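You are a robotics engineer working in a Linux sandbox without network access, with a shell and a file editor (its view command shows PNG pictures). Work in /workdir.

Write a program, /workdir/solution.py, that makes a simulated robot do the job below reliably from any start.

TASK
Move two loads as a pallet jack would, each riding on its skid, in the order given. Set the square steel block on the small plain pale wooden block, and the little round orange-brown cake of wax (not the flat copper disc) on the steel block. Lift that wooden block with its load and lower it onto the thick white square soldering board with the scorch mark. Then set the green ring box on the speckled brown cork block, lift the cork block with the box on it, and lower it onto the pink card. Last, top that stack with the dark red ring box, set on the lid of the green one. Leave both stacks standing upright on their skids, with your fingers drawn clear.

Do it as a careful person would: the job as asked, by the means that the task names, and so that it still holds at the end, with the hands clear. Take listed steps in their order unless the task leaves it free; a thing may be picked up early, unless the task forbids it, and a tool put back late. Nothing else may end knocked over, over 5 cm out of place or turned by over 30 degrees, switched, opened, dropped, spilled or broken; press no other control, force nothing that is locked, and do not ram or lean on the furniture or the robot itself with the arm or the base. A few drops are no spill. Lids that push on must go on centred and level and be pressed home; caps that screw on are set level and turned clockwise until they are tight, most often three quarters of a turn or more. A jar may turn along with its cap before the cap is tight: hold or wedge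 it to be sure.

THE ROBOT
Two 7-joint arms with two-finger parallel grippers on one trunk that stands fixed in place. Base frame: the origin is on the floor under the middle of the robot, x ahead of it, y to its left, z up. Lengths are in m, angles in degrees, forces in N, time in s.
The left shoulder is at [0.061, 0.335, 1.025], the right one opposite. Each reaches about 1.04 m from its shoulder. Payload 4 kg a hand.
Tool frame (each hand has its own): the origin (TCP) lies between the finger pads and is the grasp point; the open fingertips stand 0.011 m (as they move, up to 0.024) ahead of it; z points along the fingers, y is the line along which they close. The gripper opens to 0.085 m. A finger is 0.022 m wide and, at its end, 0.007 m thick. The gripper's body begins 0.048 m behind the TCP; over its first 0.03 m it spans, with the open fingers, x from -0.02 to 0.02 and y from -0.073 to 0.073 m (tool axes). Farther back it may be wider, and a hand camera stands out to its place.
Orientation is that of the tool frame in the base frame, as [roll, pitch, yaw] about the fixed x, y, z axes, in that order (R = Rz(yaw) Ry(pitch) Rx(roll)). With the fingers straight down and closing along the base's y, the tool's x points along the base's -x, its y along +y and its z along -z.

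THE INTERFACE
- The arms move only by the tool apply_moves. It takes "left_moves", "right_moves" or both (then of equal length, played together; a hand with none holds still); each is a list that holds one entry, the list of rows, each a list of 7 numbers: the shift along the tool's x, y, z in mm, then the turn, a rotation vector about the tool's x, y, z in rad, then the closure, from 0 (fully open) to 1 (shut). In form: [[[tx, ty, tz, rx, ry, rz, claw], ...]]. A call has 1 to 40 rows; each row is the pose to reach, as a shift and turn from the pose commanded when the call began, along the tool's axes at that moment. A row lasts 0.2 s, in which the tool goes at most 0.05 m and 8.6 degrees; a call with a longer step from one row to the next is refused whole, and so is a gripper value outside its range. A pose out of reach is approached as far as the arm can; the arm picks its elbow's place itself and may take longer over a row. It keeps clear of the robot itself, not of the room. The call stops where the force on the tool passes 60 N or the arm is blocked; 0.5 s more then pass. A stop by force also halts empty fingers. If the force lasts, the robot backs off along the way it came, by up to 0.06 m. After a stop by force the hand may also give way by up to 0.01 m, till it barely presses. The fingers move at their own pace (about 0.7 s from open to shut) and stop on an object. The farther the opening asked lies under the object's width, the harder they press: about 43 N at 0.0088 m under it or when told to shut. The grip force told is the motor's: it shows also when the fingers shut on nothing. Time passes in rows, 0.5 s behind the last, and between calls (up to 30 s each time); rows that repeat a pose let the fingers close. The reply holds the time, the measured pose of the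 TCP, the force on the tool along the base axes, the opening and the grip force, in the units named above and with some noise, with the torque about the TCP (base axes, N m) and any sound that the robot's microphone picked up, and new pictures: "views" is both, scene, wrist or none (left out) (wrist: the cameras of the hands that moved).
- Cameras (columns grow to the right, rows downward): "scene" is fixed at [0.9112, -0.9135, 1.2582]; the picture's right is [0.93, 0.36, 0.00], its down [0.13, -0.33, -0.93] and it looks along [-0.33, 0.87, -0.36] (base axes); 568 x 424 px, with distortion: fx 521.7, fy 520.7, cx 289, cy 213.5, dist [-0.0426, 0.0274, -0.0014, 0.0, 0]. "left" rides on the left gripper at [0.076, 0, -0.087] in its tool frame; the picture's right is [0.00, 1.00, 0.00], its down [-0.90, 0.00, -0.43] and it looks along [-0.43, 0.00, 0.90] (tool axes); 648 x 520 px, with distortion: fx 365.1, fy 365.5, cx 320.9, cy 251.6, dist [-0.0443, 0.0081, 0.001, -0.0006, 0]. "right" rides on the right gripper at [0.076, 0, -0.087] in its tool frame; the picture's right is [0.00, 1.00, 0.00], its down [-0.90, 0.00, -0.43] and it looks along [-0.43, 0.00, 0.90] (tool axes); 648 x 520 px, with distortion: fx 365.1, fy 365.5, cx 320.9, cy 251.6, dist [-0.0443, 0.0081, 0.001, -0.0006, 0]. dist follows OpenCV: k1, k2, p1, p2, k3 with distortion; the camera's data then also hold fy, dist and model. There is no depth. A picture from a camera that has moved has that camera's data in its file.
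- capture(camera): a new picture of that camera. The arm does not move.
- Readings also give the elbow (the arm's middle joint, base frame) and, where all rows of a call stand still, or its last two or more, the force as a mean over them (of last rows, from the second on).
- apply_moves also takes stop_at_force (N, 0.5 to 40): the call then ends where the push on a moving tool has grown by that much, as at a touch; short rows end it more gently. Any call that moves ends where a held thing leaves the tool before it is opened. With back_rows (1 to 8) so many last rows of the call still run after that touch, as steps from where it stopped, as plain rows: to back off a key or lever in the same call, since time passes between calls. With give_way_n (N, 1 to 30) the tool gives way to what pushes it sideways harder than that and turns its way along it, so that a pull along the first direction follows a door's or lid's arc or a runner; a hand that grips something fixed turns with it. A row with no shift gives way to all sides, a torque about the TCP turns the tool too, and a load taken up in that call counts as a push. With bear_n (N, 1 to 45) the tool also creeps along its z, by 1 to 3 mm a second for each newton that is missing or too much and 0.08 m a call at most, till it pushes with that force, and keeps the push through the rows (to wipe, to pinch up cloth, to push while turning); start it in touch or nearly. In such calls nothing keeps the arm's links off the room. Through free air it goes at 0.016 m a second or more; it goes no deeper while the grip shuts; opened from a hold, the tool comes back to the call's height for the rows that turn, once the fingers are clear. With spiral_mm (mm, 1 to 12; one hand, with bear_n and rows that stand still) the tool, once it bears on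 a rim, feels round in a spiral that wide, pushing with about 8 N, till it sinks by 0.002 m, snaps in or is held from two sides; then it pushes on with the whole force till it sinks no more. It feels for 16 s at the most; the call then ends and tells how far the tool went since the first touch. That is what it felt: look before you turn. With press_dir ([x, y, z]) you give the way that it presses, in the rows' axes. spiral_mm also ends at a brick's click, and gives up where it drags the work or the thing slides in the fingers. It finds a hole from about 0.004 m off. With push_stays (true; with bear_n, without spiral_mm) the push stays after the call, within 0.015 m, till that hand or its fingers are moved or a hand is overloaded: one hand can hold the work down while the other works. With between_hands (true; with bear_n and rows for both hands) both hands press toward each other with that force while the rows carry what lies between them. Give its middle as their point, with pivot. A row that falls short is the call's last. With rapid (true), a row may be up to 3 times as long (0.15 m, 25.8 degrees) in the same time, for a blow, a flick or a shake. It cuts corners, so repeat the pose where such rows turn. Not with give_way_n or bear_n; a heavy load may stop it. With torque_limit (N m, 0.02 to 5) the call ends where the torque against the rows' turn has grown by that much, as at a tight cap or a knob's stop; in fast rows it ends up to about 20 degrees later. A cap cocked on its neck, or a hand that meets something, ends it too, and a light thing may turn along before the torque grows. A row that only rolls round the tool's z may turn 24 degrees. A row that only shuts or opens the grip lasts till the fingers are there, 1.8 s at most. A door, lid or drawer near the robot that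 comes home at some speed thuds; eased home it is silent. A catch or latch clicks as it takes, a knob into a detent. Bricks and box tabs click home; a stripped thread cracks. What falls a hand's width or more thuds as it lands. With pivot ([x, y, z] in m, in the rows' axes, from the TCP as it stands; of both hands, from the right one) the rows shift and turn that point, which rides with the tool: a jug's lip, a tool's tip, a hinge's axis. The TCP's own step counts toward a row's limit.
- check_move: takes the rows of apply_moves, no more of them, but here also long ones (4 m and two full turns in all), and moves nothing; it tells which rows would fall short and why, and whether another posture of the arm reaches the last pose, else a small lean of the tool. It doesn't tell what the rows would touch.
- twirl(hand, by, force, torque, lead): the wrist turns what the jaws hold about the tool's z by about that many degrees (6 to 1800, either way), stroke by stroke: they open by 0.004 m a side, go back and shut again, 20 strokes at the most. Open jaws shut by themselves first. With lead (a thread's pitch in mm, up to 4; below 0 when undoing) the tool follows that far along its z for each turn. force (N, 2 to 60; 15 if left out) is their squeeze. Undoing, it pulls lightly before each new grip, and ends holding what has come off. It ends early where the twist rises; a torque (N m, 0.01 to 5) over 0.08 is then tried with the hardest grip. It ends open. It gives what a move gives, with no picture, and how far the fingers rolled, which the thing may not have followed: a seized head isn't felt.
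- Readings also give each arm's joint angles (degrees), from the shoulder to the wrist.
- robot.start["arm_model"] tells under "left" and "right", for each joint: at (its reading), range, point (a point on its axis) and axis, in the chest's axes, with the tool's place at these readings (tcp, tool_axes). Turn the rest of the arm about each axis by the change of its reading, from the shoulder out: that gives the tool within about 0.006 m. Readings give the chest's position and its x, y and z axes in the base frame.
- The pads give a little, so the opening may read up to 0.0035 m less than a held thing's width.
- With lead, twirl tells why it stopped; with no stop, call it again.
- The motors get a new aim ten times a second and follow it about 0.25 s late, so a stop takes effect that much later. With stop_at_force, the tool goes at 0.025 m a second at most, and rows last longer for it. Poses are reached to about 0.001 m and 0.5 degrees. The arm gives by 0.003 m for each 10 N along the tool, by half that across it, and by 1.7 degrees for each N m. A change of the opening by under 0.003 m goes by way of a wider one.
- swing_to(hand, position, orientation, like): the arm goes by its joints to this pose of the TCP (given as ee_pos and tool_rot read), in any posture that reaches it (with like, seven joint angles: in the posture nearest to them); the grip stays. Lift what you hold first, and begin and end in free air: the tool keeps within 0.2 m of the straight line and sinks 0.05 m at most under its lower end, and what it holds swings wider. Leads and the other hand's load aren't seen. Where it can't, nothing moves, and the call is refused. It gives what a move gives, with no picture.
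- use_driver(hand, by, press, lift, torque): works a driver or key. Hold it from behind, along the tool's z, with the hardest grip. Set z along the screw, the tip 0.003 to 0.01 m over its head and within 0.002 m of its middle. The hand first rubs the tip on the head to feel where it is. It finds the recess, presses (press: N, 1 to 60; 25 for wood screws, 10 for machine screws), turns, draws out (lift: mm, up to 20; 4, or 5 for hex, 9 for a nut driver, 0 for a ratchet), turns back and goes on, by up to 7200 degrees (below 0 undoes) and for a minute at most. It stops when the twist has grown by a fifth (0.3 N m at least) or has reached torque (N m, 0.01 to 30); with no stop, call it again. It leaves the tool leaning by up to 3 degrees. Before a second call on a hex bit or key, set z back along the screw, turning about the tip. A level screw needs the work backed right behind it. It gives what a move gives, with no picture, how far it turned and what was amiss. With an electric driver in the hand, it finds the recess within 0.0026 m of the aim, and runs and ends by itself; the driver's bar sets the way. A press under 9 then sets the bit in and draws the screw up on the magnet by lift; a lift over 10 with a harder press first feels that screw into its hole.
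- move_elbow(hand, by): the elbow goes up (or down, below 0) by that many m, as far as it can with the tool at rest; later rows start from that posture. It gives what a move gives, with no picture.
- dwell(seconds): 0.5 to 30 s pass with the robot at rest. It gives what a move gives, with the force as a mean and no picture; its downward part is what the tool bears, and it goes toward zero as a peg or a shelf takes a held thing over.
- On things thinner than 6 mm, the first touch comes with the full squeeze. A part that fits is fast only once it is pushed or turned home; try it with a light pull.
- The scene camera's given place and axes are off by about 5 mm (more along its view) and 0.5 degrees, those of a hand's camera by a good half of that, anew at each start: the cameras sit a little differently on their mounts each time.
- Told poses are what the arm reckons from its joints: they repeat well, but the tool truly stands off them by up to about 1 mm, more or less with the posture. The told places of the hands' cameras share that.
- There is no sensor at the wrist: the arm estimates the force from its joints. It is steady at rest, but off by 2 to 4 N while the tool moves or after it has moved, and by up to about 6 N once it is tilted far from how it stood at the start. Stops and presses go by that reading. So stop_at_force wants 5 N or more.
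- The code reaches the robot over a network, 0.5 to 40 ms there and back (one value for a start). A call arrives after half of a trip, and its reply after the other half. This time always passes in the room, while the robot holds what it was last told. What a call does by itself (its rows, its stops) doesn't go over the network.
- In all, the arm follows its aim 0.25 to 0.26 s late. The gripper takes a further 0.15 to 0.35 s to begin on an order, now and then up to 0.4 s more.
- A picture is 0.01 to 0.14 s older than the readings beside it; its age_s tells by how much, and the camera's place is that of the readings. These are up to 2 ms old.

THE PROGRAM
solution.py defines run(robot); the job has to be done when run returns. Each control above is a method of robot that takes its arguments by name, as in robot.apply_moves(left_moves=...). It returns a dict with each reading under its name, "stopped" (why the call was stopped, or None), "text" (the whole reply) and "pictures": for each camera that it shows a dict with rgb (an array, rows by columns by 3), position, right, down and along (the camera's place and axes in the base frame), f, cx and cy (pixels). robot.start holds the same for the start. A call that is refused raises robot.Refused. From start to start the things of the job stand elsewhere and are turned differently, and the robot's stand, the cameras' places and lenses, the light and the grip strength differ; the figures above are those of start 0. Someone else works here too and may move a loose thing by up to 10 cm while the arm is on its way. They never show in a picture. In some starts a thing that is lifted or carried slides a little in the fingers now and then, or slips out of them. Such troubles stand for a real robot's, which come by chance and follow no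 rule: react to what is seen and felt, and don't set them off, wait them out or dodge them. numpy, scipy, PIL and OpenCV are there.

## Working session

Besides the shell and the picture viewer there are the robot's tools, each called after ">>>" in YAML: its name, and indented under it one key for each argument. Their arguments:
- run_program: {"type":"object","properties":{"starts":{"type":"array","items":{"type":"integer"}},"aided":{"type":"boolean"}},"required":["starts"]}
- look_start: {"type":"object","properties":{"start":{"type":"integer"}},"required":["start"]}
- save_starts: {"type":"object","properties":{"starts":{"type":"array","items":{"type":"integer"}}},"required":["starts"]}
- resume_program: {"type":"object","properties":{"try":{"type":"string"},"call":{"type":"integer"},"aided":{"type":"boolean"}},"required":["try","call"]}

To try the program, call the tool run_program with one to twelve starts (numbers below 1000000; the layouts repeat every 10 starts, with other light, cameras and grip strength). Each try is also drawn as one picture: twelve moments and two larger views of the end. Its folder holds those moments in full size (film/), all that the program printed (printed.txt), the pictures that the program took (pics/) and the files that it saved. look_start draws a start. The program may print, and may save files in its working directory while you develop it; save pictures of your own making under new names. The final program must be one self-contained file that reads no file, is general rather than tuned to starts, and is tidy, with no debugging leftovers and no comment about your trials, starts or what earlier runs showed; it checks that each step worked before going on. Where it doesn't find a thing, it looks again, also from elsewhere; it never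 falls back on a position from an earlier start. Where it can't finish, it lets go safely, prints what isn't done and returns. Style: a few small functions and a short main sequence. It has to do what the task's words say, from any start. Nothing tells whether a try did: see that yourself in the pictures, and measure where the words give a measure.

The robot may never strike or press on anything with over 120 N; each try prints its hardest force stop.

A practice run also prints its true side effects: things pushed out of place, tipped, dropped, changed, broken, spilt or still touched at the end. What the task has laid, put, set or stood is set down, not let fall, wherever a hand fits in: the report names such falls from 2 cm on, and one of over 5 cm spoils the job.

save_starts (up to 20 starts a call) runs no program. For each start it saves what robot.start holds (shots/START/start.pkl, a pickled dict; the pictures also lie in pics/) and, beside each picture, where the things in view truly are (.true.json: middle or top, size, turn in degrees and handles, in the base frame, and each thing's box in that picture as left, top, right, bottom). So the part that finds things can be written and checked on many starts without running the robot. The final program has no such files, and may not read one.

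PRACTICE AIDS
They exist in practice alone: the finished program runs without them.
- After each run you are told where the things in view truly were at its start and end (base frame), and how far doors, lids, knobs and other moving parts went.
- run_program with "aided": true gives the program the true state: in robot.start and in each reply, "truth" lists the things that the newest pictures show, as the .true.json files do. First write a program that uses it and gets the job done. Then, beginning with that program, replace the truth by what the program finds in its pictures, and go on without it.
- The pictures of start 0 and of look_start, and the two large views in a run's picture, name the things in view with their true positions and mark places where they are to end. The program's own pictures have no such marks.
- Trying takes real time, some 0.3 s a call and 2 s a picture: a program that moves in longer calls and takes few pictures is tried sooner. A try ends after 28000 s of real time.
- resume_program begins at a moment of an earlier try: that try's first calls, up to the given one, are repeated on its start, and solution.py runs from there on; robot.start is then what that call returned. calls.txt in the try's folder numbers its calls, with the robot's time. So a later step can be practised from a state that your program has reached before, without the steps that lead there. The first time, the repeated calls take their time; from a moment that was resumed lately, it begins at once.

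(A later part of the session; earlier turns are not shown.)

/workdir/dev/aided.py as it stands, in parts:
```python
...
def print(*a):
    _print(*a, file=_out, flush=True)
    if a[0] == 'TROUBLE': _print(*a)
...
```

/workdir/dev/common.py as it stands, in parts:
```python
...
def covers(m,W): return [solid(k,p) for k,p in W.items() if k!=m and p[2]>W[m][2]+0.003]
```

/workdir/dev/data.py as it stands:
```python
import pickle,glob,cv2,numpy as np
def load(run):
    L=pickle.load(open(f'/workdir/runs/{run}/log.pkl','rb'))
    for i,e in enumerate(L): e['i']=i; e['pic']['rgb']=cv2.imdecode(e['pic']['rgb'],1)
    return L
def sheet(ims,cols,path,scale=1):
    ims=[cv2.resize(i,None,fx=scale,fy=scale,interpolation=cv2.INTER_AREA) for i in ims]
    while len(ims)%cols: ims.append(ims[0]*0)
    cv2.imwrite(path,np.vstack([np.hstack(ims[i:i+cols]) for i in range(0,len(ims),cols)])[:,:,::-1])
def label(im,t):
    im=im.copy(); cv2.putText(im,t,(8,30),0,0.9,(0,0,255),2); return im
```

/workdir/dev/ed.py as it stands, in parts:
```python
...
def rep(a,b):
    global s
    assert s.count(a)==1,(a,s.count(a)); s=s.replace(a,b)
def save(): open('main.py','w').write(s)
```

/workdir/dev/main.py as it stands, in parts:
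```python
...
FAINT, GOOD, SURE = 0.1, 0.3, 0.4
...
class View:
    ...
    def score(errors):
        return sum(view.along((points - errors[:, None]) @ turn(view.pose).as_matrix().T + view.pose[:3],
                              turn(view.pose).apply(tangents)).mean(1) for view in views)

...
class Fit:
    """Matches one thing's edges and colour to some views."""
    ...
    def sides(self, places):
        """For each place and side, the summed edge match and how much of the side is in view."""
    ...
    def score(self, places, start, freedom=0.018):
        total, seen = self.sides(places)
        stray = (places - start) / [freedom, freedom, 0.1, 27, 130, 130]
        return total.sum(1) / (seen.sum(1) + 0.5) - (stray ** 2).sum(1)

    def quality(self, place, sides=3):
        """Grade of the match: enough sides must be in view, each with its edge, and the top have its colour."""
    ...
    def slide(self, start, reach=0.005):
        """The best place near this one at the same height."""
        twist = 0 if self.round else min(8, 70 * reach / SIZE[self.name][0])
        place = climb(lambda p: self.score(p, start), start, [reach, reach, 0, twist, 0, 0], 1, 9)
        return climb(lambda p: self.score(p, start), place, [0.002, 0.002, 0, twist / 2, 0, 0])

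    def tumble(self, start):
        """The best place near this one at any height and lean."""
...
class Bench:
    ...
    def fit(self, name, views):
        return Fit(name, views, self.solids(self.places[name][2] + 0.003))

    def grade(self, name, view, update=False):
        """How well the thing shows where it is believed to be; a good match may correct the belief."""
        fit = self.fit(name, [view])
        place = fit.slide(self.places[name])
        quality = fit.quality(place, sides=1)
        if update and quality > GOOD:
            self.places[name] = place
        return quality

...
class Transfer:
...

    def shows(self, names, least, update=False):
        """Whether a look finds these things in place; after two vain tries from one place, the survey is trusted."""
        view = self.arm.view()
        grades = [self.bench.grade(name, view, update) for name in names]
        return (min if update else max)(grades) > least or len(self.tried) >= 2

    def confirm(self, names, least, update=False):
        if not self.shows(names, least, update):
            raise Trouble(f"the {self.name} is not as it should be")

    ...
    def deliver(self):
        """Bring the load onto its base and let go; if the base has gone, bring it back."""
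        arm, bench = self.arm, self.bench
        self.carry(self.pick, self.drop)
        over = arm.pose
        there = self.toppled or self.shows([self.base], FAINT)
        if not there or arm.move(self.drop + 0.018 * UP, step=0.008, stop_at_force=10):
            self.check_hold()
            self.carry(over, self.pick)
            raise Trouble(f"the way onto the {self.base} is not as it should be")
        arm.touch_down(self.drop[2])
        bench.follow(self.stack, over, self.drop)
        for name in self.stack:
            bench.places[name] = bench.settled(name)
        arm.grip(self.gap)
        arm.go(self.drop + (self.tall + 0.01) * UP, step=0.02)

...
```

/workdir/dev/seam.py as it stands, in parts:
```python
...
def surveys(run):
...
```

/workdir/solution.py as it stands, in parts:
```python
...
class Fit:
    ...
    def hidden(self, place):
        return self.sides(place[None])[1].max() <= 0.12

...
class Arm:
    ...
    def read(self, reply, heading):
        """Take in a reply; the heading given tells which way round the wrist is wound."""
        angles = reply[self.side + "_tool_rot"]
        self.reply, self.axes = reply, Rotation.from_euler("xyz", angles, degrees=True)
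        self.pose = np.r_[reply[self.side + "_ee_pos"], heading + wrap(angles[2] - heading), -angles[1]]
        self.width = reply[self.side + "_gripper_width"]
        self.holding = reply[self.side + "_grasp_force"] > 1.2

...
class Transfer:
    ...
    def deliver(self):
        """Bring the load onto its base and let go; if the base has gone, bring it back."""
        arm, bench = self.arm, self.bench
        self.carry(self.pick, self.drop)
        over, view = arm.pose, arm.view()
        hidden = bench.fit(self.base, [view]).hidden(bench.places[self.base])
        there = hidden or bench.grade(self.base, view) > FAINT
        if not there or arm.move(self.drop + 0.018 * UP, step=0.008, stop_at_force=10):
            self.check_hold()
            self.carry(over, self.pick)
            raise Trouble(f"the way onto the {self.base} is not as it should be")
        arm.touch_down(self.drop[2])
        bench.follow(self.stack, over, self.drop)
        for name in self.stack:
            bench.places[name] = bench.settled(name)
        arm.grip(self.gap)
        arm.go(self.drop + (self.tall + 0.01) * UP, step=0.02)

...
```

```bash
cd /workdir/dev && cat build.sh; echo ------; cat hooks.py; echo ------; cat drops.py; echo ------; cat ed.py; echo -----; cat sumry.sh; echo -----; cat stats.py; ls -la . ..
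```

```text
#!/bin/sh
cd /workdir/dev && cat main.py "$@" > ../solution.py
------


# ---- development hooks (not part of the final program) ----
import pickle, sys, time
_out = open('debug.txt', 'w'); LOG = []; TRUE = {}; CLOCK = [0]
np.set_printoptions(suppress=True, precision=3, linewidth=220)
def dbg(*a): print('%6.1f' % CLOCK[0], *a, file=_out, flush=True)
def note_truth(r):
    T = r.get('truth') or []
    names = {'steel bench block': 'steel', 'wooden block': 'wood', 'beeswax cake': 'wax', 'sanding block': 'cork', 'index card': 'card', 'soldering board': 'board', 'slate tile': 'slate'}
    for t in T:
        n = names.get(t['name'])
        if t['name'] == 'ring box':
            lids = [(np.linalg.norm(np.subtract(l['centre'], t['centre'])) + (l['centre'][2] < t['centre'][2] - 0.01) * 0.01, l['name'].split()[0]) for l in T if 'ring box lid' in l['name']]
            if lids and min(lids)[0] < 0.04: n = min(lids)[1]
        if n and 'centre' in t:
            TRUE[n] = np.array([*t['centre'][:2], t['centre'][2] - t['size'][2] / 2 + SIZE[n][2], t['yaw'] + 90 * (n in ('board', 'slate')), t['tilt']])
def versus(n, p):
    if kind(n) not in TRUE: return ''
    t = TRUE[kind(n)]
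    return 'err %s %.0f' % (np.round(1000 * (p[:3] - t[:3]), 1), wrap(p[3] - t[3], symmetry(n)) * (n != 'wax')) + (' TILT %d' % t[4] if t[4] > 3 else '')
def hook(cls, name):
    def deco(f):
        old = getattr(cls, name); setattr(cls, name, lambda self, *a, **k: f(old, self, *a, **k))
    return deco
@hook(Arm, 'move')
def _(old, self, *poses, **k):
    r = old(self, *poses, **k); CLOCK[0] = self.reply['clock']; s = self.side
    dbg('   move', s[0], self.pose.round(3), 'off', np.round(1000 * (self.pose - poses[-1])[:3], 1), 'F', self.reply[s + '_contact_force'], 'w', self.width, self.reply[s + '_grasp_force'], 'zmax %.3f' % max(p[2] for p in poses) if len(poses) > 1 else '', (r or '')[:75], [l for l in self.reply['text'].split('\n') if 'heard' in l] or '')
    return r
@hook(Arm, 'grip')
def _(old, self, w):
    old(self, w); dbg('   grip %.4f' % w, self.width, self.reply[self.side + '_grasp_force'], self.reply[self.side + '_contact_force'])
@hook(Arm, 'reaches')
def _(old, self, *p):
    r = old(self, *p)
    if not r: dbg('   unreachable', self.side, p[1], p[4])
    return r
@hook(Arm, 'view')
def _(old, self):
    r = self.robot.capture(camera=self.side); note_truth(r)
    pic = dict(r['pictures'][self.side]); v = View(pic, self.pose, self.width, self.mount)
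    pic['rgb'] = cv2.imencode('.png', pic['rgb'])[1]
    f = sys._getframe(2); tag = f.f_code.co_name + ' ' + f.f_back.f_code.co_name
    LOG.append(dict(tag=tag, side=self.side, pic=pic, all=dict(TRUE), raw=r.get('truth'), pose=self.pose, width=self.width, mount=self.mount, places={k: p.copy() for k, p in BENCHES[-1].places.items()}))
    return v
BENCHES = []
@hook(Bench, '__init__')
def _(old, self): old(self); BENCHES.append(self)
@hook(Bench, 'grade')
def _(old, self, n, view, update=False):
    q = old(self, n, view, update); dbg('  grade', len(LOG) - 1, n, '%.2f' % q, 'upd' * update, versus(n, self.places[n])); return q
@hook(Bench, 'locate')
def _(old, self, views):
    t = time.process_time(); old(self, views); dbg('LOCATE', len(LOG) - 8, '%.0f s' % (time.process_time() - t), 'missing', [n for n in THINGS if n not in self.places], 'undone', [s[0] for s in undone(self)])
    for n, p in self.places.items(): dbg('   found', n, p.round(3), 'q %.2f' % Fit(n, views, self.solids(p[2] + 0.003)).quality(p), versus(n, p))
    cv2.imwrite('map%d.png' % len(LOG), np.clip((np.maximum(self.heights([]), self.clutter) - BENCH) * 3000, 0, 255).astype(np.uint8).T[::-1, ::-1])
@hook(Fit, 'seam')
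def _(old, self, p):
    r = old(self, p); dbg('  SEAM', self.name, '%.3f' % r); return r
@hook(Fit, 'find')
def _(old, self, *a):
    r = old(self, *a)
    if kind(self.name) != self.name or r[0] < 0.42: dbg('  FIND', self.name, '%.2f' % r[0], r[1].round(3))
    return r
@hook(Transfer, 'plan')
def _(old, self, *a):
    old(self, *a); dbg('PLAN', self.stack, self.base, self.arm.side, '%.3f' % self.gap, self.pick, self.drop)
@hook(Transfer, 'shut_lid')
def _(old, self): dbg('LID'); print('lid', self.name); old(self)
@hook(Trouble, '__init__')
def _(old, self, m): old(self, m); dbg('TROUBLE', m)
_run = run
def run(robot):
    try:
        note_truth(robot.start); _run(robot)
    finally:
        pickle.dump(LOG, open('log.pkl', 'wb'))
------

import random
PENDING = {n: random.uniform(0.002, 0.018) for n in ('wax', 'wood', 'green', 'red')}
NOW = [None]
ATTEMPTS = 16
@hook(Transfer, 'carry')
def _(old, self, a, b):
    NOW[0] = self
    try: old(self, a, b)
    finally: NOW[0] = None
@hook(Arm, 'move')
def _(old, self, *poses, **k):
    t = NOW[0]
    if t and t.name in PENDING and len(poses) > 1:
        out = PENDING.pop(t.name) * (0.4 if t.name == 'wax' else 1); base = t.bench.places[t.base]
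        shift = t.middle()[:3] - t.pick[:3]
        P = np.array([np.interp(np.linspace(0, 29, 300), np.arange(30), c) for c in np.array(poses).T]).T
        n = next(i for i, p in enumerate(P) if within(p[:3] + shift, t.base, base, out))
        old(self, *P[:n + 1], **k); dbg('DROP', t.name, '%.3f' % out); self.grip(self.width + 0.02)
        self.robot.dwell(seconds=1)
        return 'test drop of ' + t.name
    return old(self, *poses, **k)
------
s=open('main.py').read()
def sub(a,b,new):
    global s
    i=s.index(a); j=s.index(b,i); s=s[:i]+new+s[j:]
def rep(a,b):
    global s
    assert s.count(a)==1,(a,s.count(a)); s=s.replace(a,b)
def save(): open('main.py','w').write(s)
-----
#!/bin/sh
grep -E "PLAN|TROUBLE|DROP|SEAM|FIND|LID|TILT.*|unreach" /workdir/runs/$1/debug.txt | grep -v " grade " | cut -c1-${2:-150}
-----
import sys,glob,re,pickle,collections,numpy as np
G=collections.defaultdict(list); Q=collections.defaultdict(list)
for pat in sys.argv[1:]:
  for d in sorted(glob.glob('/workdir/runs/'+pat)):
    L=open(d+'/debug.txt').read().split('\n'); tags=[e['tag'] for e in pickle.load(open(d+'/log.pkl','rb'))]
    step=None;k=0;last=None;loc=0
    for l in L:
        w=l.split()
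        if len(w)<2: continue
        if w[1]=='PLAN': step=w[2].strip("[',]"); k=0
        if w[1]=='LOCATE': loc+=1
        if w[1]=='grade':
            i=int(w[2])
            if i!=last: k+=1; last=i
            tag=tags[i].split(); tag=tag[1] if tag[0]=='confirm' else tag[0]
            e=re.search(r'err \[(.*)\]',l); e=np.abs(np.array(e.group(1).split(),float)[:2]).max() if e else -1
            G[(step,tag+(str(k) if tag=='take' else ''),w[3])].append((float(w[4]),e,d[-10:],i))
        if w[1]=='found':
            e=re.search(r'err \[(.*)\]',l); e=np.abs(np.array(e.group(1).split(),float)).max() if e else -1
            Q[(w[2],loc>1)].append((float(re.search(r' q (\S+)',l).group(1)),e,d[-10:]))
for k,v in sorted(G.items()):
    ok=sorted(x[0] for x in v if x[1]<8); bad=[x[0] for x in v if x[1]>=8]
    print(*k,'n',len(ok),'low',ok[:3],'med',ok[len(ok)//2] if ok else '', 'maxerr',max([x[1] for x in v if x[1]<8],default=0),'absent',bad or '')
for k,v in sorted(Q.items()): print(*k,'qmin',sorted(x[0] for x in v)[:2],'errmax',sorted(x[1] for x in v)[-2:])
.:
total 46380
drwxr-xr-x 2 agent agent     4096 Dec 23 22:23 .
drwxr-xr-x 7 agent agent     4096 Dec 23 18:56 ..
-rw-r--r-- 1 agent agent  1063474 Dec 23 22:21 a.png
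-rw-r--r-- 1 agent agent    11960 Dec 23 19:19 aided.py
-rw-r--r-- 1 agent agent  3120813 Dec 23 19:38 b.png
-rwxr-xr-x 1 agent agent       63 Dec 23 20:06 build.sh
-rw-r--r-- 1 agent agent     2405 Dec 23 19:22 cal.py
-rw-r--r-- 1 agent agent     2020 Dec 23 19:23 cal2.py
-rw-r--r-- 1 agent agent     1916 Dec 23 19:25 cal3.py
-rw-r--r-- 1 agent agent     1477 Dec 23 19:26 cal4.py
-rw-r--r-- 1 agent agent     1923 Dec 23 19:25 camtrue.pkl
-rw-r--r-- 1 agent agent     2311 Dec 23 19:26 col.py
-rw-r--r-- 1 agent agent      902 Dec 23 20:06 common.py
-rw-r--r-- 1 agent agent      571 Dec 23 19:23 data.py
-rw-r--r-- 1 agent agent      910 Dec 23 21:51 drops.py
-rw-r--r-- 1 agent agent      234 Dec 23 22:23 ed.py
-rw-r--r-- 1 agent agent     1482 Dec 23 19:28 ev.py
-rw-r--r-- 1 agent agent     1545 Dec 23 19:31 ev2.py
-rw-r--r-- 1 agent agent      947 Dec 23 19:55 ev3.py
-rw-r--r-- 1 agent agent     1683 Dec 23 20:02 ev4.py
-rw-r--r-- 1 agent agent    69722 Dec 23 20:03 ev4_0.pkl
-rw-r--r-- 1 agent agent    72051 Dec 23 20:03 ev4_1.pkl
-rw-r--r-- 1 agent agent      441 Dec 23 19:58 ev4s.py
-rw-r--r-- 1 agent agent    55960 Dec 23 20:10 g0.png
-rw-r--r-- 1 agent agent    54944 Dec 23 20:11 g1.png
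-rw-r--r-- 1 agent agent    45268 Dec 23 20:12 g2.png
-rw-r--r-- 1 agent agent    45327 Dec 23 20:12 g3.png
-rw-r--r-- 1 agent agent  4852656 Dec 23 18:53 g4.png
-rw-r--r-- 1 agent agent     1135 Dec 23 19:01 grip.py
-rw-r--r-- 1 agent agent     4356 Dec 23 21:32 hooks.py
-rw-r--r-- 1 agent agent    39233 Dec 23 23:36 main.py
-rw-r--r-- 1 agent agent    33761 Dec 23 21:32 main_v1.py
-rw-r--r-- 1 agent agent     1423 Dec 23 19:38 off.pkl
-rw-r--r-- 1 agent agent     2983 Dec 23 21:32 off2.pkl
-rw-r--r-- 1 agent agent      993 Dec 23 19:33 ov.py
-rw-r--r-- 1 agent agent    12594 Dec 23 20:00 p1.py
-rw-r--r-- 1 agent agent    10219 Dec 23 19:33 percept.py
-rw-r--r-- 1 agent agent     1037 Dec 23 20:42 pics.py
-rw-r--r-- 1 agent agent     2020 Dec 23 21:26 seam.py
-rw-r--r-- 1 agent agent 20178871 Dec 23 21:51 seam0.pkl
-rw-r--r-- 1 agent agent 17627574 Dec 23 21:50 seam1.pkl
-rw-r--r-- 1 agent agent      892 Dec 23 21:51 seam2.py
-rw-r--r-- 1 agent agent     1033 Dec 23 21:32 seam3.py
-rw-r--r-- 1 agent agent      423 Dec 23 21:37 seam4.py
-rw-r--r-- 1 agent agent      637 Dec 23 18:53 show.py
-rw-r--r-- 1 agent agent     1449 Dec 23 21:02 stats.py
-rwxr-xr-x 1 agent agent      134 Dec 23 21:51 sumry.sh
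-rw-r--r-- 1 agent agent      664 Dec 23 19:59 t1.py
-rw-r--r-- 1 agent agent      865 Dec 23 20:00 t2.py
-rw-r--r-- 1 agent agent      919 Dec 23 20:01 t3.py
-rw-r--r-- 1 agent agent      580 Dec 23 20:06 t4.py
-rw-r--r-- 1 agent agent      557 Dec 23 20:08 t5.py
-rw-r--r-- 1 agent agent      282 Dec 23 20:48 t6.py
-rw-r--r-- 1 agent agent      528 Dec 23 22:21 t7.py
-rw-r--r-- 1 agent agent      871 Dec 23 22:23 t8.py

..:
total 72
drwxr-xr-x  7 agent agent  4096 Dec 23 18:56 .
drwxr-xr-x 22 root  root   4096 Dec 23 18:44 ..
drwxr-xr-x  2 agent agent  4096 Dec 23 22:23 dev
drwxr-xr-x  2 agent agent  4096 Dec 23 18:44 pics
drwxr-xr-x 44 agent agent  4096 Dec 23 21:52 runs
drwxr-xr-x 22 agent agent  4096 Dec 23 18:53 shots
-rw-r--r--  1 agent agent 42704 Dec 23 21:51 solution.py
drwxr-xr-x  3 agent agent  4096 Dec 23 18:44 start0
```

```bash
cd /workdir/dev && cat seam.py; echo ------; cat t8.py; echo ------; cat pics.py; echo -----; cat common.py; ls ../runs
```

```text
from common import *
def surveys(run):
    L=load(run)
    if 'places' in L[0]:
        idx=[i for i,e in enumerate(L) if e['tag'].startswith('survey')][::8]
        for i in idx:
            vs=[]
            for own in (L[i:i+4],L[i+4:i+8]):
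                m=own[0]['mount']; m=m+mount_error([View(e['pic'],e['pose'],e['width'],m) for e in own]); vs+=[View(e['pic'],e['pose'],e['width'],m) for e in own]
            T=L[i+7]['all']; yield i,vs,{n:np.r_[t[:4],0,0] for n,t in T.items()},{n:t[4] for n,t in T.items()},L[i:i+8]
    else:
        yield 0,[mkview(e,OFF[run][e['side']]) for e in L[:8]],{n:tp(n,t) for n,t in L[7]['all'].items() if n in SIZE},{},L[:8]
if __name__=='__main__':
  out=[]
  runs=RUNS+sorted(os.path.basename(d) for d in glob.glob('/workdir/runs/01[01]*'))
  for run in runs[int(sys.argv[1])::2]:
    for i,vs,W,tilt,E in surveys(run):
        for n in BOXES:
            if n not in W or 5<tilt.get(n,0)<175: continue
            p=W[n].copy(); up=tilt.get(n,0)<90
            if not up: p[2]-=0.012
            f=Fit(n,vs,covers(n,W)); p=f.slide(p)
            rim,normal=outline(n,12); rec=[]
            for (v,clear,_),e in zip(f.layers,E):
                K=np.array([[e['pic']['f'],0,e['pic']['cx']],[0,e['pic']['fy'],e['pic']['cy']],[0,0,1]])
                g=np.log(cv2.undistort(e['pic']['rgb'],K,np.array(e['pic']['dist'],float)).astype(np.float32).mean(2)+10)
                g=cv2.resize(g,v.edges.shape[1::-1],interpolation=cv2.INTER_AREA)
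                q=Fit(n,[v],covers(n,W)).slide(p,0.002)
                pts=np.array([placed(rim-[0,0,d],q) for d in np.arange(0,0.0361,0.001)])
                o=placed(normal,q)-q[:3]; ray=v.eye-pts[18]; face=(o*ray).sum(1)/np.linalg.norm(ray,axis=1)
                tan=placed(np.cross([0,0,1],normal),q)-q[:3]
                rec.append((face,v.sample(clear,pts),v.sample(g,pts),v.sample(v.colours[...,2].copy(),pts),v.along(pts,tan)))
            out.append((run,i,n,up,p,rec))
  pickle.dump(out,open('seam%s.pkl'%sys.argv[1],'wb'))
------
from seam import *
for run,idx in (('012_start54',(50,59)),('011_start50',(65,79))):
  for i,vs,W,tilt,E in surveys(run):
    if i not in idx: continue
    print(run,i,{n:tilt[n] for n in ('wax','steel','wood')})
    cov=[]
    for n in ('wax','steel','wood'):
        f=Fit(n,vs,cov); t=time.time()
        tries=[p for r in np.arange(0,0.04,0.007) for p in f.search(r)]; b=max(tries,key=f.quality)
        print(' ',n,'flat',err(n,b,W[n]),'%.2f'%f.quality(b))
        for main.FREE in (0.018,0.06):
            p=f.tumble(b); print('    ',main.FREE,err(n,p,W[n]),p[4:],'%.2f'%f.quality(p))
        if n=='wax':
            g=Fit('lying wax',vs); c=[g.slide(np.r_[p[:2],b[2]+0.003,y,0,0]) for y in range(0,180,15)]; c=max(c,key=g.quality); d=g.tumble(c); print('     lying',c.round(3).tolist(),g.quality(c),d.round(3).tolist(),g.quality(d))
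        cov=cov+[solid(n,p)]
------
from common import *
import json
def entries(run):
    out=[]
    for f in sorted(glob.glob(f'/workdir/runs/{run}/pics/*.json')):
        n,side=os.path.basename(f)[:-5].split('_')
        if n=='000' or side=='scene' or 'true' in side: continue
        p=json.load(open(f)); p['rgb']=cv2.imread(f[:-5]+'.png')[:,:,::-1].copy()
        r,d,a=(np.array(p[k]) for k in ('right','down','along')); s,c=0.4316,0.9021
        x=-c*d-s*a; z=-s*d+c*a; R=Rotation.from_matrix(np.c_[x,r,z]); ang=R.as_euler('xyz',degrees=True)
        pos=np.array(p['position'])-R.apply([0.076,0,-0.087])
        out.append(dict(n=int(n),side=side,pic=p,pose=np.r_[pos,ang[2],-ang[1]],width=0.0851))
    return out
def sviews(E):
    vs=[]
    for own in (E[:4],E[4:8]):
        m=mount_error([View(e['pic'],e['pose'],e['width'],np.zeros(3)) for e in own]); vs+=[View(e['pic'],e['pose'],e['width'],m) for e in own]
    return vs
def show(b,vs):
    for n,p in b.places.items(): print('  ',n,p.round(3).tolist(),'q %.2f'%Fit(n,vs,b.solids(p[2]+0.003)).quality(p))
-----
from data import *
import main
from main import *
import time,sys,os,collections
np.set_printoptions(suppress=True,precision=2,linewidth=200)
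RUNS=['005_start0']+['006_start%d'%s for s in range(1,10)]+['007_start%d'%s for s in range(20,32)]
def pose_of(e): return np.r_[e['pos'],e['rpy'][2],-e['rpy'][1]]
def mkview(e,off=np.zeros(3)): return View(e['pic'],pose_of(e),e['width'],off)
def tp(n,t): return np.array([t[0],t[1],t[2]+SIZE[n][2],t[3],0,0])
def err(n,p,t): return np.r_[(p[:3]-t[:3])*1000,wrap(p[3]-t[3],symmetry(n)) if n!='wax' else 0]
def offsets(L): return {s:mount_error([mkview(L[i]) for i in idx]) for s,idx in (('left',range(4)),('right',range(4,8)))}
if not os.path.exists('off2.pkl'): pickle.dump({r:offsets(load(r)) for r in RUNS},open('off2.pkl','wb'))
OFF=pickle.load(open('off2.pkl','rb'))
def covers(m,W): return [solid(k,p) for k,p in W.items() if k!=m and p[2]>W[m][2]+0.003]
002_start5
003_start3
004_start13
005_start0
006_start1
006_start2
006_start3
006_start4
006_start5
006_start6
006_start7
006_start8
006_start9
007_start20
007_start21
007_start22
007_start23
007_start24
007_start25
007_start26
007_start27
007_start28
007_start29
007_start30
007_start31
008_start20
009_start40
009_start41
010_start42
010_start43
010_start44
010_start45
010_start46
010_start47
010_start48
010_start49
011_start50
011_start51
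011_start52
011_start53
012_start54
012_start55
```

```bash
cd /workdir/dev && cat > e1.py <<'EOF'
from ed import *
rep('''    def grade(self, name, view, update=False):''','''    def hidden(self, name, view):
        return self.fit(name, [view]).sides(self.places[name][None])[1].max() <= 0.12

    def grade(self, name, view, update=False):''')
rep('''    def shows(self, names, least, update=False):
        """Whether a look finds these things in place; after two vain tries from one place, the survey is trusted."""
        view = self.arm.view()
''','''    def shows(self, view, names, least, update=False):
        """Whether a look finds these things in place; after two vain tries from one place, the survey is trusted."""
''')
rep('''        if not self.shows(names, least, update):''','''        if not self.shows(self.arm.view(), names, least, update):''')
rep('''        over = arm.pose
        there = self.toppled or self.shows([self.base], FAINT)''','''        over, view = arm.pose, arm.view()
        there = self.toppled or bench.hidden(self.base, view) or self.shows(view, [self.base], FAINT)''')
save()
EOF
python e1.py
cat > t9.py <<'EOF'
from seam import *
runs=sorted(os.path.basename(d) for d in glob.glob('/workdir/runs/01[012]*'))
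for run in runs[int(sys.argv[1])::2]:
  for i,vs,W,tilt,E in surveys(run):
    if i==0 and run<'011': continue
    for n in ('wax','red','green','steel','cork','wood'):
        if n not in W or tilt[n]>45: continue
        cov=covers(n,W); f=Fit(n,vs,cov); p=W[n].copy()
        tries=[f.slide(p+[0,0,dz,0,0,0]) for dz in ((0,) if tilt[n]<3 else (-0.007,0,0.007))]
        flat=max(tries,key=f.quality); t=f.tumble(flat)
        print(run,i,n,'true %.0f'%tilt[n],'lean %.1f'%np.hypot(*t[4:]),'dz %.1f'%(1000*(t[2]-flat[2])),'qflat %.2f qt %.2f'%(f.quality(flat),f.quality(t)),'sflat %.2f st %.2f'%(f.score(flat[None],flat,.06)[0],f.score(t[None],t,.06)[0]),flush=True)
EOF
(OMP_NUM_THREADS=1 timeout 560 python t9.py 0 > t9_0.txt 2>&1 &  OMP_NUM_THREADS=1 timeout 560 python t9.py 1 > t9_1.txt 2>&1; wait); cat t9_?.txt | wc -l; cat t9_?.txt | awk '$5>2 || $7>6'
```

```text
171
010_start46 50 cork true 1 lean 8.1 dz -1.4 qflat 0.60 qt 0.71 sflat 0.45 st 0.49
010_start48 10 wax true 0 lean 6.5 dz -0.4 qflat 0.69 qt 0.74 sflat 0.43 st 0.45
011_start50 38 cork true 0 lean 6.1 dz -6.2 qflat 0.52 qt 0.49 sflat 0.37 st 0.39
011_start50 65 wax true 12 lean 12.7 dz -0.3 qflat 0.72 qt 0.90 sflat 0.44 st 0.55
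011_start50 65 steel true 12 lean 12.5 dz 0.0 qflat 0.40 qt 0.51 sflat 0.43 st 0.59
011_start50 65 wood true 12 lean 12.8 dz 0.9 qflat 0.36 qt 0.58 sflat 0.51 st 0.64
011_start50 79 wax true 12 lean 12.3 dz -0.0 qflat 0.80 qt 0.92 sflat 0.45 st 0.55
011_start50 79 steel true 12 lean 12.2 dz -0.3 qflat 0.37 qt 0.51 sflat 0.40 st 0.58
011_start50 79 wood true 12 lean 12.6 dz 0.5 qflat 0.39 qt 0.61 sflat 0.44 st 0.66
010_start43 51 wood true 0 lean 9.2 dz 0.3 qflat 0.34 qt 0.40 sflat 0.45 st 0.56
010_start45 50 green true 0 lean 7.2 dz -4.3 qflat 0.52 qt 0.68 sflat 0.54 st 0.61
010_start45 50 cork true 0 lean 11.8 dz 1.1 qflat 0.50 qt 0.66 sflat 0.39 st 0.49
010_start49 40 wood true 0 lean 12.2 dz 2.7 qflat 0.39 qt 0.44 sflat 0.47 st 0.56
011_start51 0 wax true 0 lean 10.9 dz -0.2 qflat 0.65 qt 0.62 sflat 0.37 st 0.39
011_start51 11 wax true 0 lean 6.6 dz -0.3 qflat 0.72 qt 0.75 sflat 0.42 st 0.43
011_start51 11 steel true 15 lean 10.2 dz 5.0 qflat 0.51 qt 0.56 sflat 0.50 st 0.63
```

```bash
cd /workdir/dev && cat t9_?.txt | awk '{print $1}' | uniq -c; ls ../runs/012_start54 ../runs/012_start55; grep -c . t9_0.txt t9_1.txt; tail -3 t9_0.txt t9_1.txt; cat t9_?.txt | awk '$5<=2 {r=$13/$11; if (r>1.15) print}'
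```

```text
     12 010_start42
      6 010_start44
     12 010_start46
     12 010_start48
     42 011_start50
     12 010_start43
     12 010_start45
      6 010_start47
      6 010_start49
     51 011_start51
../runs/012_start54:
calls.txt
debug.txt
film
film.png
log.pkl
map103.png
map112.png
map125.png
map134.png
map143.png
map152.png
map161.png
map18.png
map182.png
map34.png
map50.png
map58.png
map68.png
map8.png
map81.png
map94.png
pics
printed.txt
solution.py

../runs/012_start55:
calls.txt
debug.txt
film
film.png
log.pkl
map109.png
map122.png
map148.png
map160.png
map176.png
map188.png
map196.png
map204.png
map24.png
map40.png
map49.png
map65.png
map76.png
map8.png
map87.png
map98.png
pics
printed.txt
solution.py
t9_0.txt:84
t9_1.txt:87
010_start42 52 wax true 0 lean 3.0 dz -4.3 qflat 0.91 qt 1.15 sflat 0.51 st 0.67tail: option used in invalid context -- 3
awk: cmd. line:1: (FILENAME=- FNR=9) fatal: division by zero attempted
```

```bash
cd /workdir/dev && ./build.sh hooks.py drops.py && python -c "import ast;ast.parse(open('/workdir/solution.py').read())"
```

```text
(no output)
```

>>> run_program:
  starts: [50,52,53,54]
  aided: true

```text
start 50: the program ran to its end; ended at 996 s after 798 calls; force stops 0; side effects: wooden block was let fall 3 cm into its place; picture: runs/013_start50/film.png
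truly, at the start (base frame, m): steel bench block middle [0.587, 0.345, 0.862], turned 95.0 degrees; wooden block middle [0.591, 0.185, 0.861], turned -126.0 degrees; beeswax cake middle [0.822, 0.195, 0.86], turned -64.0 degrees; steel bench block top [0.587, 0.345, 0.872], turned 87.0 degrees; soldering board top [0.801, -0.065, 0.868], turned -90.0 degrees; ring box middle [0.6, -0.149, 0.865], turned 140.0 degrees; sanding block middle [0.599, 0.03, 0.868], turned 23.0 degrees; index card middle [0.78, -0.305, 0.854], turned -3.0 degrees; ring box middle [0.615, -0.457, 0.865], turned 159.0 degrees; green ring box lid middle [0.6, -0.149, 0.885], turned to -0.0 degrees (shut 0.0, open 95.0); copper blank middle [0.62, -0.41, 0.854], turned -90.0 degrees; red ring box lid middle [0.615, -0.457, 0.885], turned to -0.0 degrees (shut 0.0, open 95.0); small cup middle [0.786, 0.132, 0.866], turned -90.0 degrees; polishing point middle [0.809, 0.1, 0.86], turned -82.0 degrees
truly, at the end (base frame, m): steel bench block middle [0.716, 0.098, 0.866], turned -84.0 degrees; wooden block middle [0.729, 0.011, 0.876], turned -172.0 degrees; beeswax cake middle [0.721, 0.143, 0.863], turned -163.0 degrees; steel bench block top [0.716, 0.099, 0.876], turned -92.0 degrees; soldering board top [0.801, -0.066, 0.868], turned -90.0 degrees; ring box middle [0.6, -0.149, 0.865], turned 140.0 degrees; sanding block middle [0.599, 0.03, 0.868], turned 23.0 degrees; index card middle [0.78, -0.305, 0.854], turned -3.0 degrees; ring box middle [0.615, -0.457, 0.865], turned 159.0 degrees; green ring box lid middle [0.6, -0.149, 0.885], turned to -0.0 degrees (shut 0.0, open 95.0); red ring box lid middle [0.615, -0.457, 0.885], turned to -0.0 degrees (shut 0.0, open 95.0); copper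 blank middle [0.62, -0.41, 0.854], turned -90.0 degrees; small cup middle [0.786, 0.132, 0.866], turned -90.0 degrees; copper tongs middle [0.591, -0.645, 0.858], turned -90.0 degrees; tongs leg middle [0.61, -0.639, 0.858], turned to -0.0 degrees (shut 0.0, open 10.0); polishing point middle [0.809, 0.1, 0.86], turned -82.0 degrees
truly, parts that move: green ring box lid turns from 0 (shut) to 95 (open) degrees: -0 at the start, -0 to -0 on the way, -0 at the end; red ring box lid turns from 0 (shut) to 95 (open) degrees: -0 at the start, -0 to -0 on the way, -0 at the end; tongs leg turns from 0 (shut) to 10 (open) degrees: -0 at the start, -0 to -0 on the way, -0 at the end; findings box catch turns from 0 (shut) to 80 (open) degrees: -0 at the start, -0 to -0 on the way, -0 at the end; findings box lid turns from 0 (shut) to 100 (open) degrees: -0 at the start, -0 to -0 on the way, -0 at the end; igniter button slides from 0 (shut) to 5 (open) mm: -0 at the start, -0 to -0 on the way, -0 at the end
Looking again: the left hand did not arrive: test drop of wax.
Looking again: the wood is not in the fingers.
Looking again: the right hand did not arrive: test drop of wood.
Looking again: the steel is not as it should be.
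Looking again: the steel is not as it should be.
Looking again: the steel is not as it should be.
Looking again: the steel is not as it should be.
Looking again: the steel is not in the fingers.
Looking again: the steel is not as it should be.
Looking again: the steel is not as it should be.
Looking again: the fingers met something beside the steel.
Looking again: the fingers met something beside the steel.
Looking again: the fingers met something beside the steel.
Looking again: the fingers met something beside the steel.
Looking again: the fingers met something beside the steel.
Looking again: the fingers met something beside the steel.
Not done: steel onto wood, wax onto steel, wood onto board, green onto cork, cork onto card, red onto green

start 52: the program ran to its end; ended at 1199 s after 567 calls; force stops 0; side effects: none; picture: runs/013_start52/film.png
truly, at the start (base frame, m): steel bench block middle [0.505, 0.395, 0.862], turned -87.0 degrees; wooden block middle [0.604, 0.352, 0.861], turned -103.0 degrees; beeswax cake middle [0.498, 0.246, 0.86], turned 128.0 degrees; steel bench block top [0.505, 0.395, 0.872], turned -95.0 degrees; soldering board top [0.751, -0.015, 0.868], turned -90.0 degrees; ring box middle [0.577, -0.274, 0.865], turned 155.0 degrees; sanding block middle [0.54, 0.036, 0.868], turned -12.0 degrees; index card middle [0.639, -0.435, 0.854], turned 90.0 degrees; ring box middle [0.548, -0.444, 0.865], turned -126.0 degrees; green ring box lid middle [0.577, -0.274, 0.885], turned to -0.0 degrees (shut 0.0, open 95.0); copper blank middle [0.57, -0.36, 0.854], turned -90.0 degrees; red ring box lid middle [0.548, -0.444, 0.885], turned to -0.0 degrees (shut 0.0, open 95.0)
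truly, at the end (base frame, m): steel bench block middle [0.756, -0.012, 0.893], turned -4.0 degrees; wooden block middle [0.752, -0.013, 0.876], turned 176.0 degrees; beeswax cake middle [0.743, -0.006, 0.91], turned -131.0 degrees; steel bench block top [0.756, -0.012, 0.903], turned -12.0 degrees; soldering board top [0.751, -0.016, 0.868], turned -90.0 degrees; ring box middle [0.631, -0.438, 0.897], turned -1.0 degrees; sanding block middle [0.631, -0.436, 0.87], turned 90.0 degrees; index card middle [0.639, -0.435, 0.854], turned 90.0 degrees; ring box middle [0.631, -0.437, 0.933], turned -1.0 degrees; green ring box lid middle [0.631, -0.438, 0.917], turned to -0.0 degrees (shut 0.0, open 95.0); red ring box lid middle [0.631, -0.436, 0.953], turned to 0.2 degrees (shut 0.0, open 95.0); copper blank middle [0.57, -0.36, 0.854], turned -90.0 degrees; copper tongs middle [0.541, -0.595, 0.858], turned -90.0 degrees; tongs leg middle [0.56, -0.589, 0.858], turned to -0.0 degrees (shut 0.0, open 10.0); bottle cap middle [0.7, -0.655, 0.979], turned -90.0 degrees; quench bowl middle [0.76, -0.39, 0.878], turned -90.0 degrees
truly, parts that move: green ring box lid turns from 0 (shut) to 95 (open) degrees: -0 at the start, -0 to -0 on the way, -0 at the end; red ring box lid turns from 0 (shut) to 95 (open) degrees: -0 at the start, -0 to 0.4 on the way, 0.2 at the end; tongs leg turns from 0 (shut) to 10 (open) degrees: -0 at the start, -0 to -0 on the way, -0 at the end; findings box catch turns from 0 (shut) to 80 (open) degrees: -0 at the start, -0 to -0 on the way, -0 at the end; igniter button slides from 0 (shut) to 5 (open) mm: -0 at the start, -0 to -0 on the way, -0 at the end; gas slider slides from 0 (shut) to 8 (open) mm: 0 at the start, 0 to 0 on the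 way, 0 at the end; findings box lid turns from 0 (shut) to 100 (open) degrees: -0 at the start, -0 to -0 on the way, -0 at the end
Looking again: the left hand did not arrive: test drop of wax.
Looking again: the left hand did not arrive: test drop of wood.
Looking again: the steel is not as it should be.
Looking again: the steel is not as it should be.
Looking again: the wood is not as it should be.
Looking again: the green is not as it should be.
Looking again: the right hand did not arrive: test drop of green.
Looking again: the lying green has been moved to stand it up.
Looking again: the right hand did not arrive: out of reach.
Looking again: the right hand did not arrive: test drop of red.
Looking again: the upturned red has been moved to stand it up.
Looking again: the lying red is not as it should be.
Looking again: the lying red is not as it should be.
Looking again: the lying red has been moved to stand it up.
Both stacks stand in place.

start 53: the program ran to its end; ended at 1140 s after 517 calls; force stops 0; side effects: spare box tipped; spare box was dropped, not set down; picture: runs/013_start53/film.png
truly, at the start (base frame, m): steel bench block middle [0.574, 0.343, 0.862], turned -47.0 degrees; wooden block middle [0.679, 0.151, 0.861], turned -83.0 degrees; beeswax cake middle [0.707, 0.368, 0.86], turned 177.0 degrees; steel bench block top [0.574, 0.343, 0.872], turned -55.0 degrees; soldering board top [0.801, -0.065, 0.868], turned -90.0 degrees; ring box middle [0.622, -0.185, 0.865], turned -111.0 degrees; sanding block middle [0.577, 0.021, 0.868], turned 77.0 degrees; index card middle [0.71, -0.29, 0.854], turned 0.0 degrees; ring box middle [0.615, -0.339, 0.865], turned -12.0 degrees; green ring box lid middle [0.622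, -0.185, 0.885], turned to -0.0 degrees (shut 0.0, open 95.0); small cup middle [0.786, 0.132, 0.866], turned -90.0 degrees; red ring box lid middle [0.615, -0.339, 0.885], turned to -0.0 degrees (shut 0.0, open 95.0); polishing point middle [0.809, 0.1, 0.86], turned -82.0 degrees
truly, at the end (base frame, m): steel bench block middle [0.805, -0.063, 0.893], turned -5.0 degrees; wooden block middle [0.804, -0.064, 0.876], turned -3.0 degrees; beeswax cake middle [0.802, -0.057, 0.91], turned 176.0 degrees; steel bench block top [0.805, -0.063, 0.903], turned -13.0 degrees; soldering board top [0.801, -0.065, 0.868], turned -90.0 degrees; ring box middle [0.711, -0.288, 0.897], turned -91.0 degrees; sanding block middle [0.707, -0.288, 0.87], turned 0.0 degrees; index card middle [0.71, -0.29, 0.854], turned 0.0 degrees; ring box middle [0.308, -0.24, 0.025], turned -119.0 degrees; green ring box lid middle [0.711, -0.288, 0.917], turned to -0.0 degrees (shut 0.0, open 95.0); copper blank middle [0.62, -0.41, 0.854], turned -90.0 degrees; copper tongs middle [0.591, -0.645, 0.858], turned -90.0 degrees; tongs leg middle [0.61, -0.639, 0.858], turned to -0.0 degrees (shut 0.0, open 10.0); quench bowl middle [0.81, -0.44, 0.878], turned -90.0 degrees
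truly, parts that move: green ring box lid turns from 0 (shut) to 95 (open) degrees: -0 at the start, -0 to -0 on the way, -0 at the end; red ring box lid turns from 0 (shut) to 95 (open) degrees: -0 at the start, -0 to 0.4 on the way, 0 at the end; tongs leg turns from 0 (shut) to 10 (open) degrees: -0 at the start, -0 to -0 on the way, -0 at the end; findings box catch turns from 0 (shut) to 80 (open) degrees: -0 at the start, -0 to -0 on the way, -0 at the end; findings box lid turns from 0 (shut) to 100 (open) degrees: -0 at the start, -0 to -0 on the way, -0 at the end; igniter button slides from 0 (shut) to 5 (open) mm: -0 at the start, -0 to -0 on the way, -0 at the end
Looking again: the left hand did not arrive: test drop of wax.
Looking again: the fingers met something beside the lying wax.
Looking again: the wax is not as it should be.
Looking again: the fingers met something beside the lying wax.
Looking again: the lying wax has been moved to stand it up.
Looking again: the left hand did not arrive: test drop of wood.
Looking again: the right hand did not arrive: test drop of green.
Looking again: the lying green has been moved to stand it up.
Looking again: the right hand did not arrive: test drop of red.
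Looking again: the upturned red has been moved to stand it up.
Looking again: the lying red has been moved to stand it up.
Looking again: the red is not to be seen.
Looking again: the red is not to be seen.
Looking again: the red is not to be seen.
Looking again: the red is not to be seen.
Looking again: the red is not to be seen.
Not done: red onto green

start 54: the program ran to its end; ended at 1065 s after 542 calls; force stops 0; side effects: none; picture: runs/013_start54/film.png
truly, at the start (base frame, m): steel bench block middle [0.722, 0.441, 0.862], turned 94.0 degrees; wooden block middle [0.717, 0.24, 0.861], turned -117.0 degrees; beeswax cake middle [0.634, 0.248, 0.86], turned 2.0 degrees; steel bench block top [0.722, 0.441, 0.872], turned 86.0 degrees; soldering board top [0.801, -0.115, 0.868], turned -90.0 degrees; ring box middle [0.556, -0.189, 0.865], turned -68.0 degrees; sanding block middle [0.588, -0.092, 0.868], turned -172.0 degrees; index card middle [0.692, -0.338, 0.854], turned -172.0 degrees; ring box middle [0.684, -0.447, 0.865], turned 114.0 degrees; green ring box lid middle [0.556, -0.189, 0.885], turned to -0.0 degrees (shut 0.0, open 95.0); small cup middle [0.786, 0.082, 0.866], turned -90.0 degrees; copper blank middle [0.62, -0.46, 0.854], turned -90.0 degrees; red ring box lid middle [0.684, -0.447, 0.885], turned to -0.0 degrees (shut 0.0, open 95.0); polishing point middle [0.809, 0.05, 0.86], turned -82.0 degrees
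truly, at the end (base frame, m): steel bench block middle [0.853, 0.062, 0.865], turned 86.0 degrees; wooden block middle [0.808, -0.008, 0.871], turned 176.0 degrees; beeswax cake middle [0.81, -0.009, 0.886], turned -46.0 degrees; steel bench block top [0.853, 0.062, 0.874], turned 78.0 degrees; soldering board top [0.801, -0.116, 0.868], turned -90.0 degrees; ring box middle [0.556, -0.189, 0.865], turned -68.0 degrees; sanding block middle [0.588, -0.092, 0.868], turned -172.0 degrees; index card middle [0.692, -0.338, 0.854], turned -172.0 degrees; ring box middle [0.684, -0.447, 0.865], turned 114.0 degrees; green ring box lid middle [0.556, -0.189, 0.885], turned to -0.0 degrees (shut 0.0, open 95.0); copper blank middle [0.62, -0.46, 0.854], turned -90.0 degrees; red ring box lid middle [0.684, -0.447, 0.885], turned to -0.0 degrees (shut 0.0, open 95.0); copper tongs middle [0.591, -0.695, 0.858], turned -90.0 degrees; tongs leg middle [0.61, -0.689, 0.858], turned to -0.0 degrees (shut 0.0, open 10.0); quench bowl middle [0.81, -0.49, 0.878], turned -90.0 degrees
truly, parts that move: green ring box lid turns from 0 (shut) to 95 (open) degrees: -0 at the start, -0 to -0 on the way, -0 at the end; red ring box lid turns from 0 (shut) to 95 (open) degrees: -0 at the start, -0 to -0 on the way, -0 at the end; tongs leg turns from 0 (shut) to 10 (open) degrees: -0 at the start, -0 to -0 on the way, -0 at the end; findings box catch turns from 0 (shut) to 80 (open) degrees: -0 at the start, -0 to -0 on the way, -0 at the end; findings box lid turns from 0 (shut) to 100 (open) degrees: -0 at the start, -0 to -0 on the way, -0 at the end
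Looking again: the steel is not as it should be.
Looking again: the left hand did not arrive: test drop of wax.
Looking again: the right hand did not arrive: test drop of wood.
Looking again: the steel is not as it should be.
Looking again: the way onto the steel is not as it should be.
Looking again: the steel is not as it should be.
Looking again: the steel is not as it should be.
Looking again: the steel is not as it should be.
Looking again: the way onto the steel is not as it should be.
Looking again: the wood is not as it should be.
Looking again: the steel is not in the fingers.
Looking again: the steel is not in the fingers.
Looking again: the steel is not in the fingers.
Looking again: the fingers met something beside the steel.
Looking again: the fingers met something beside the steel.
Looking again: the fingers met something beside the steel.
Not done: steel onto wood, wax onto steel, wood onto board, green onto cork, cork onto card, red onto green
```

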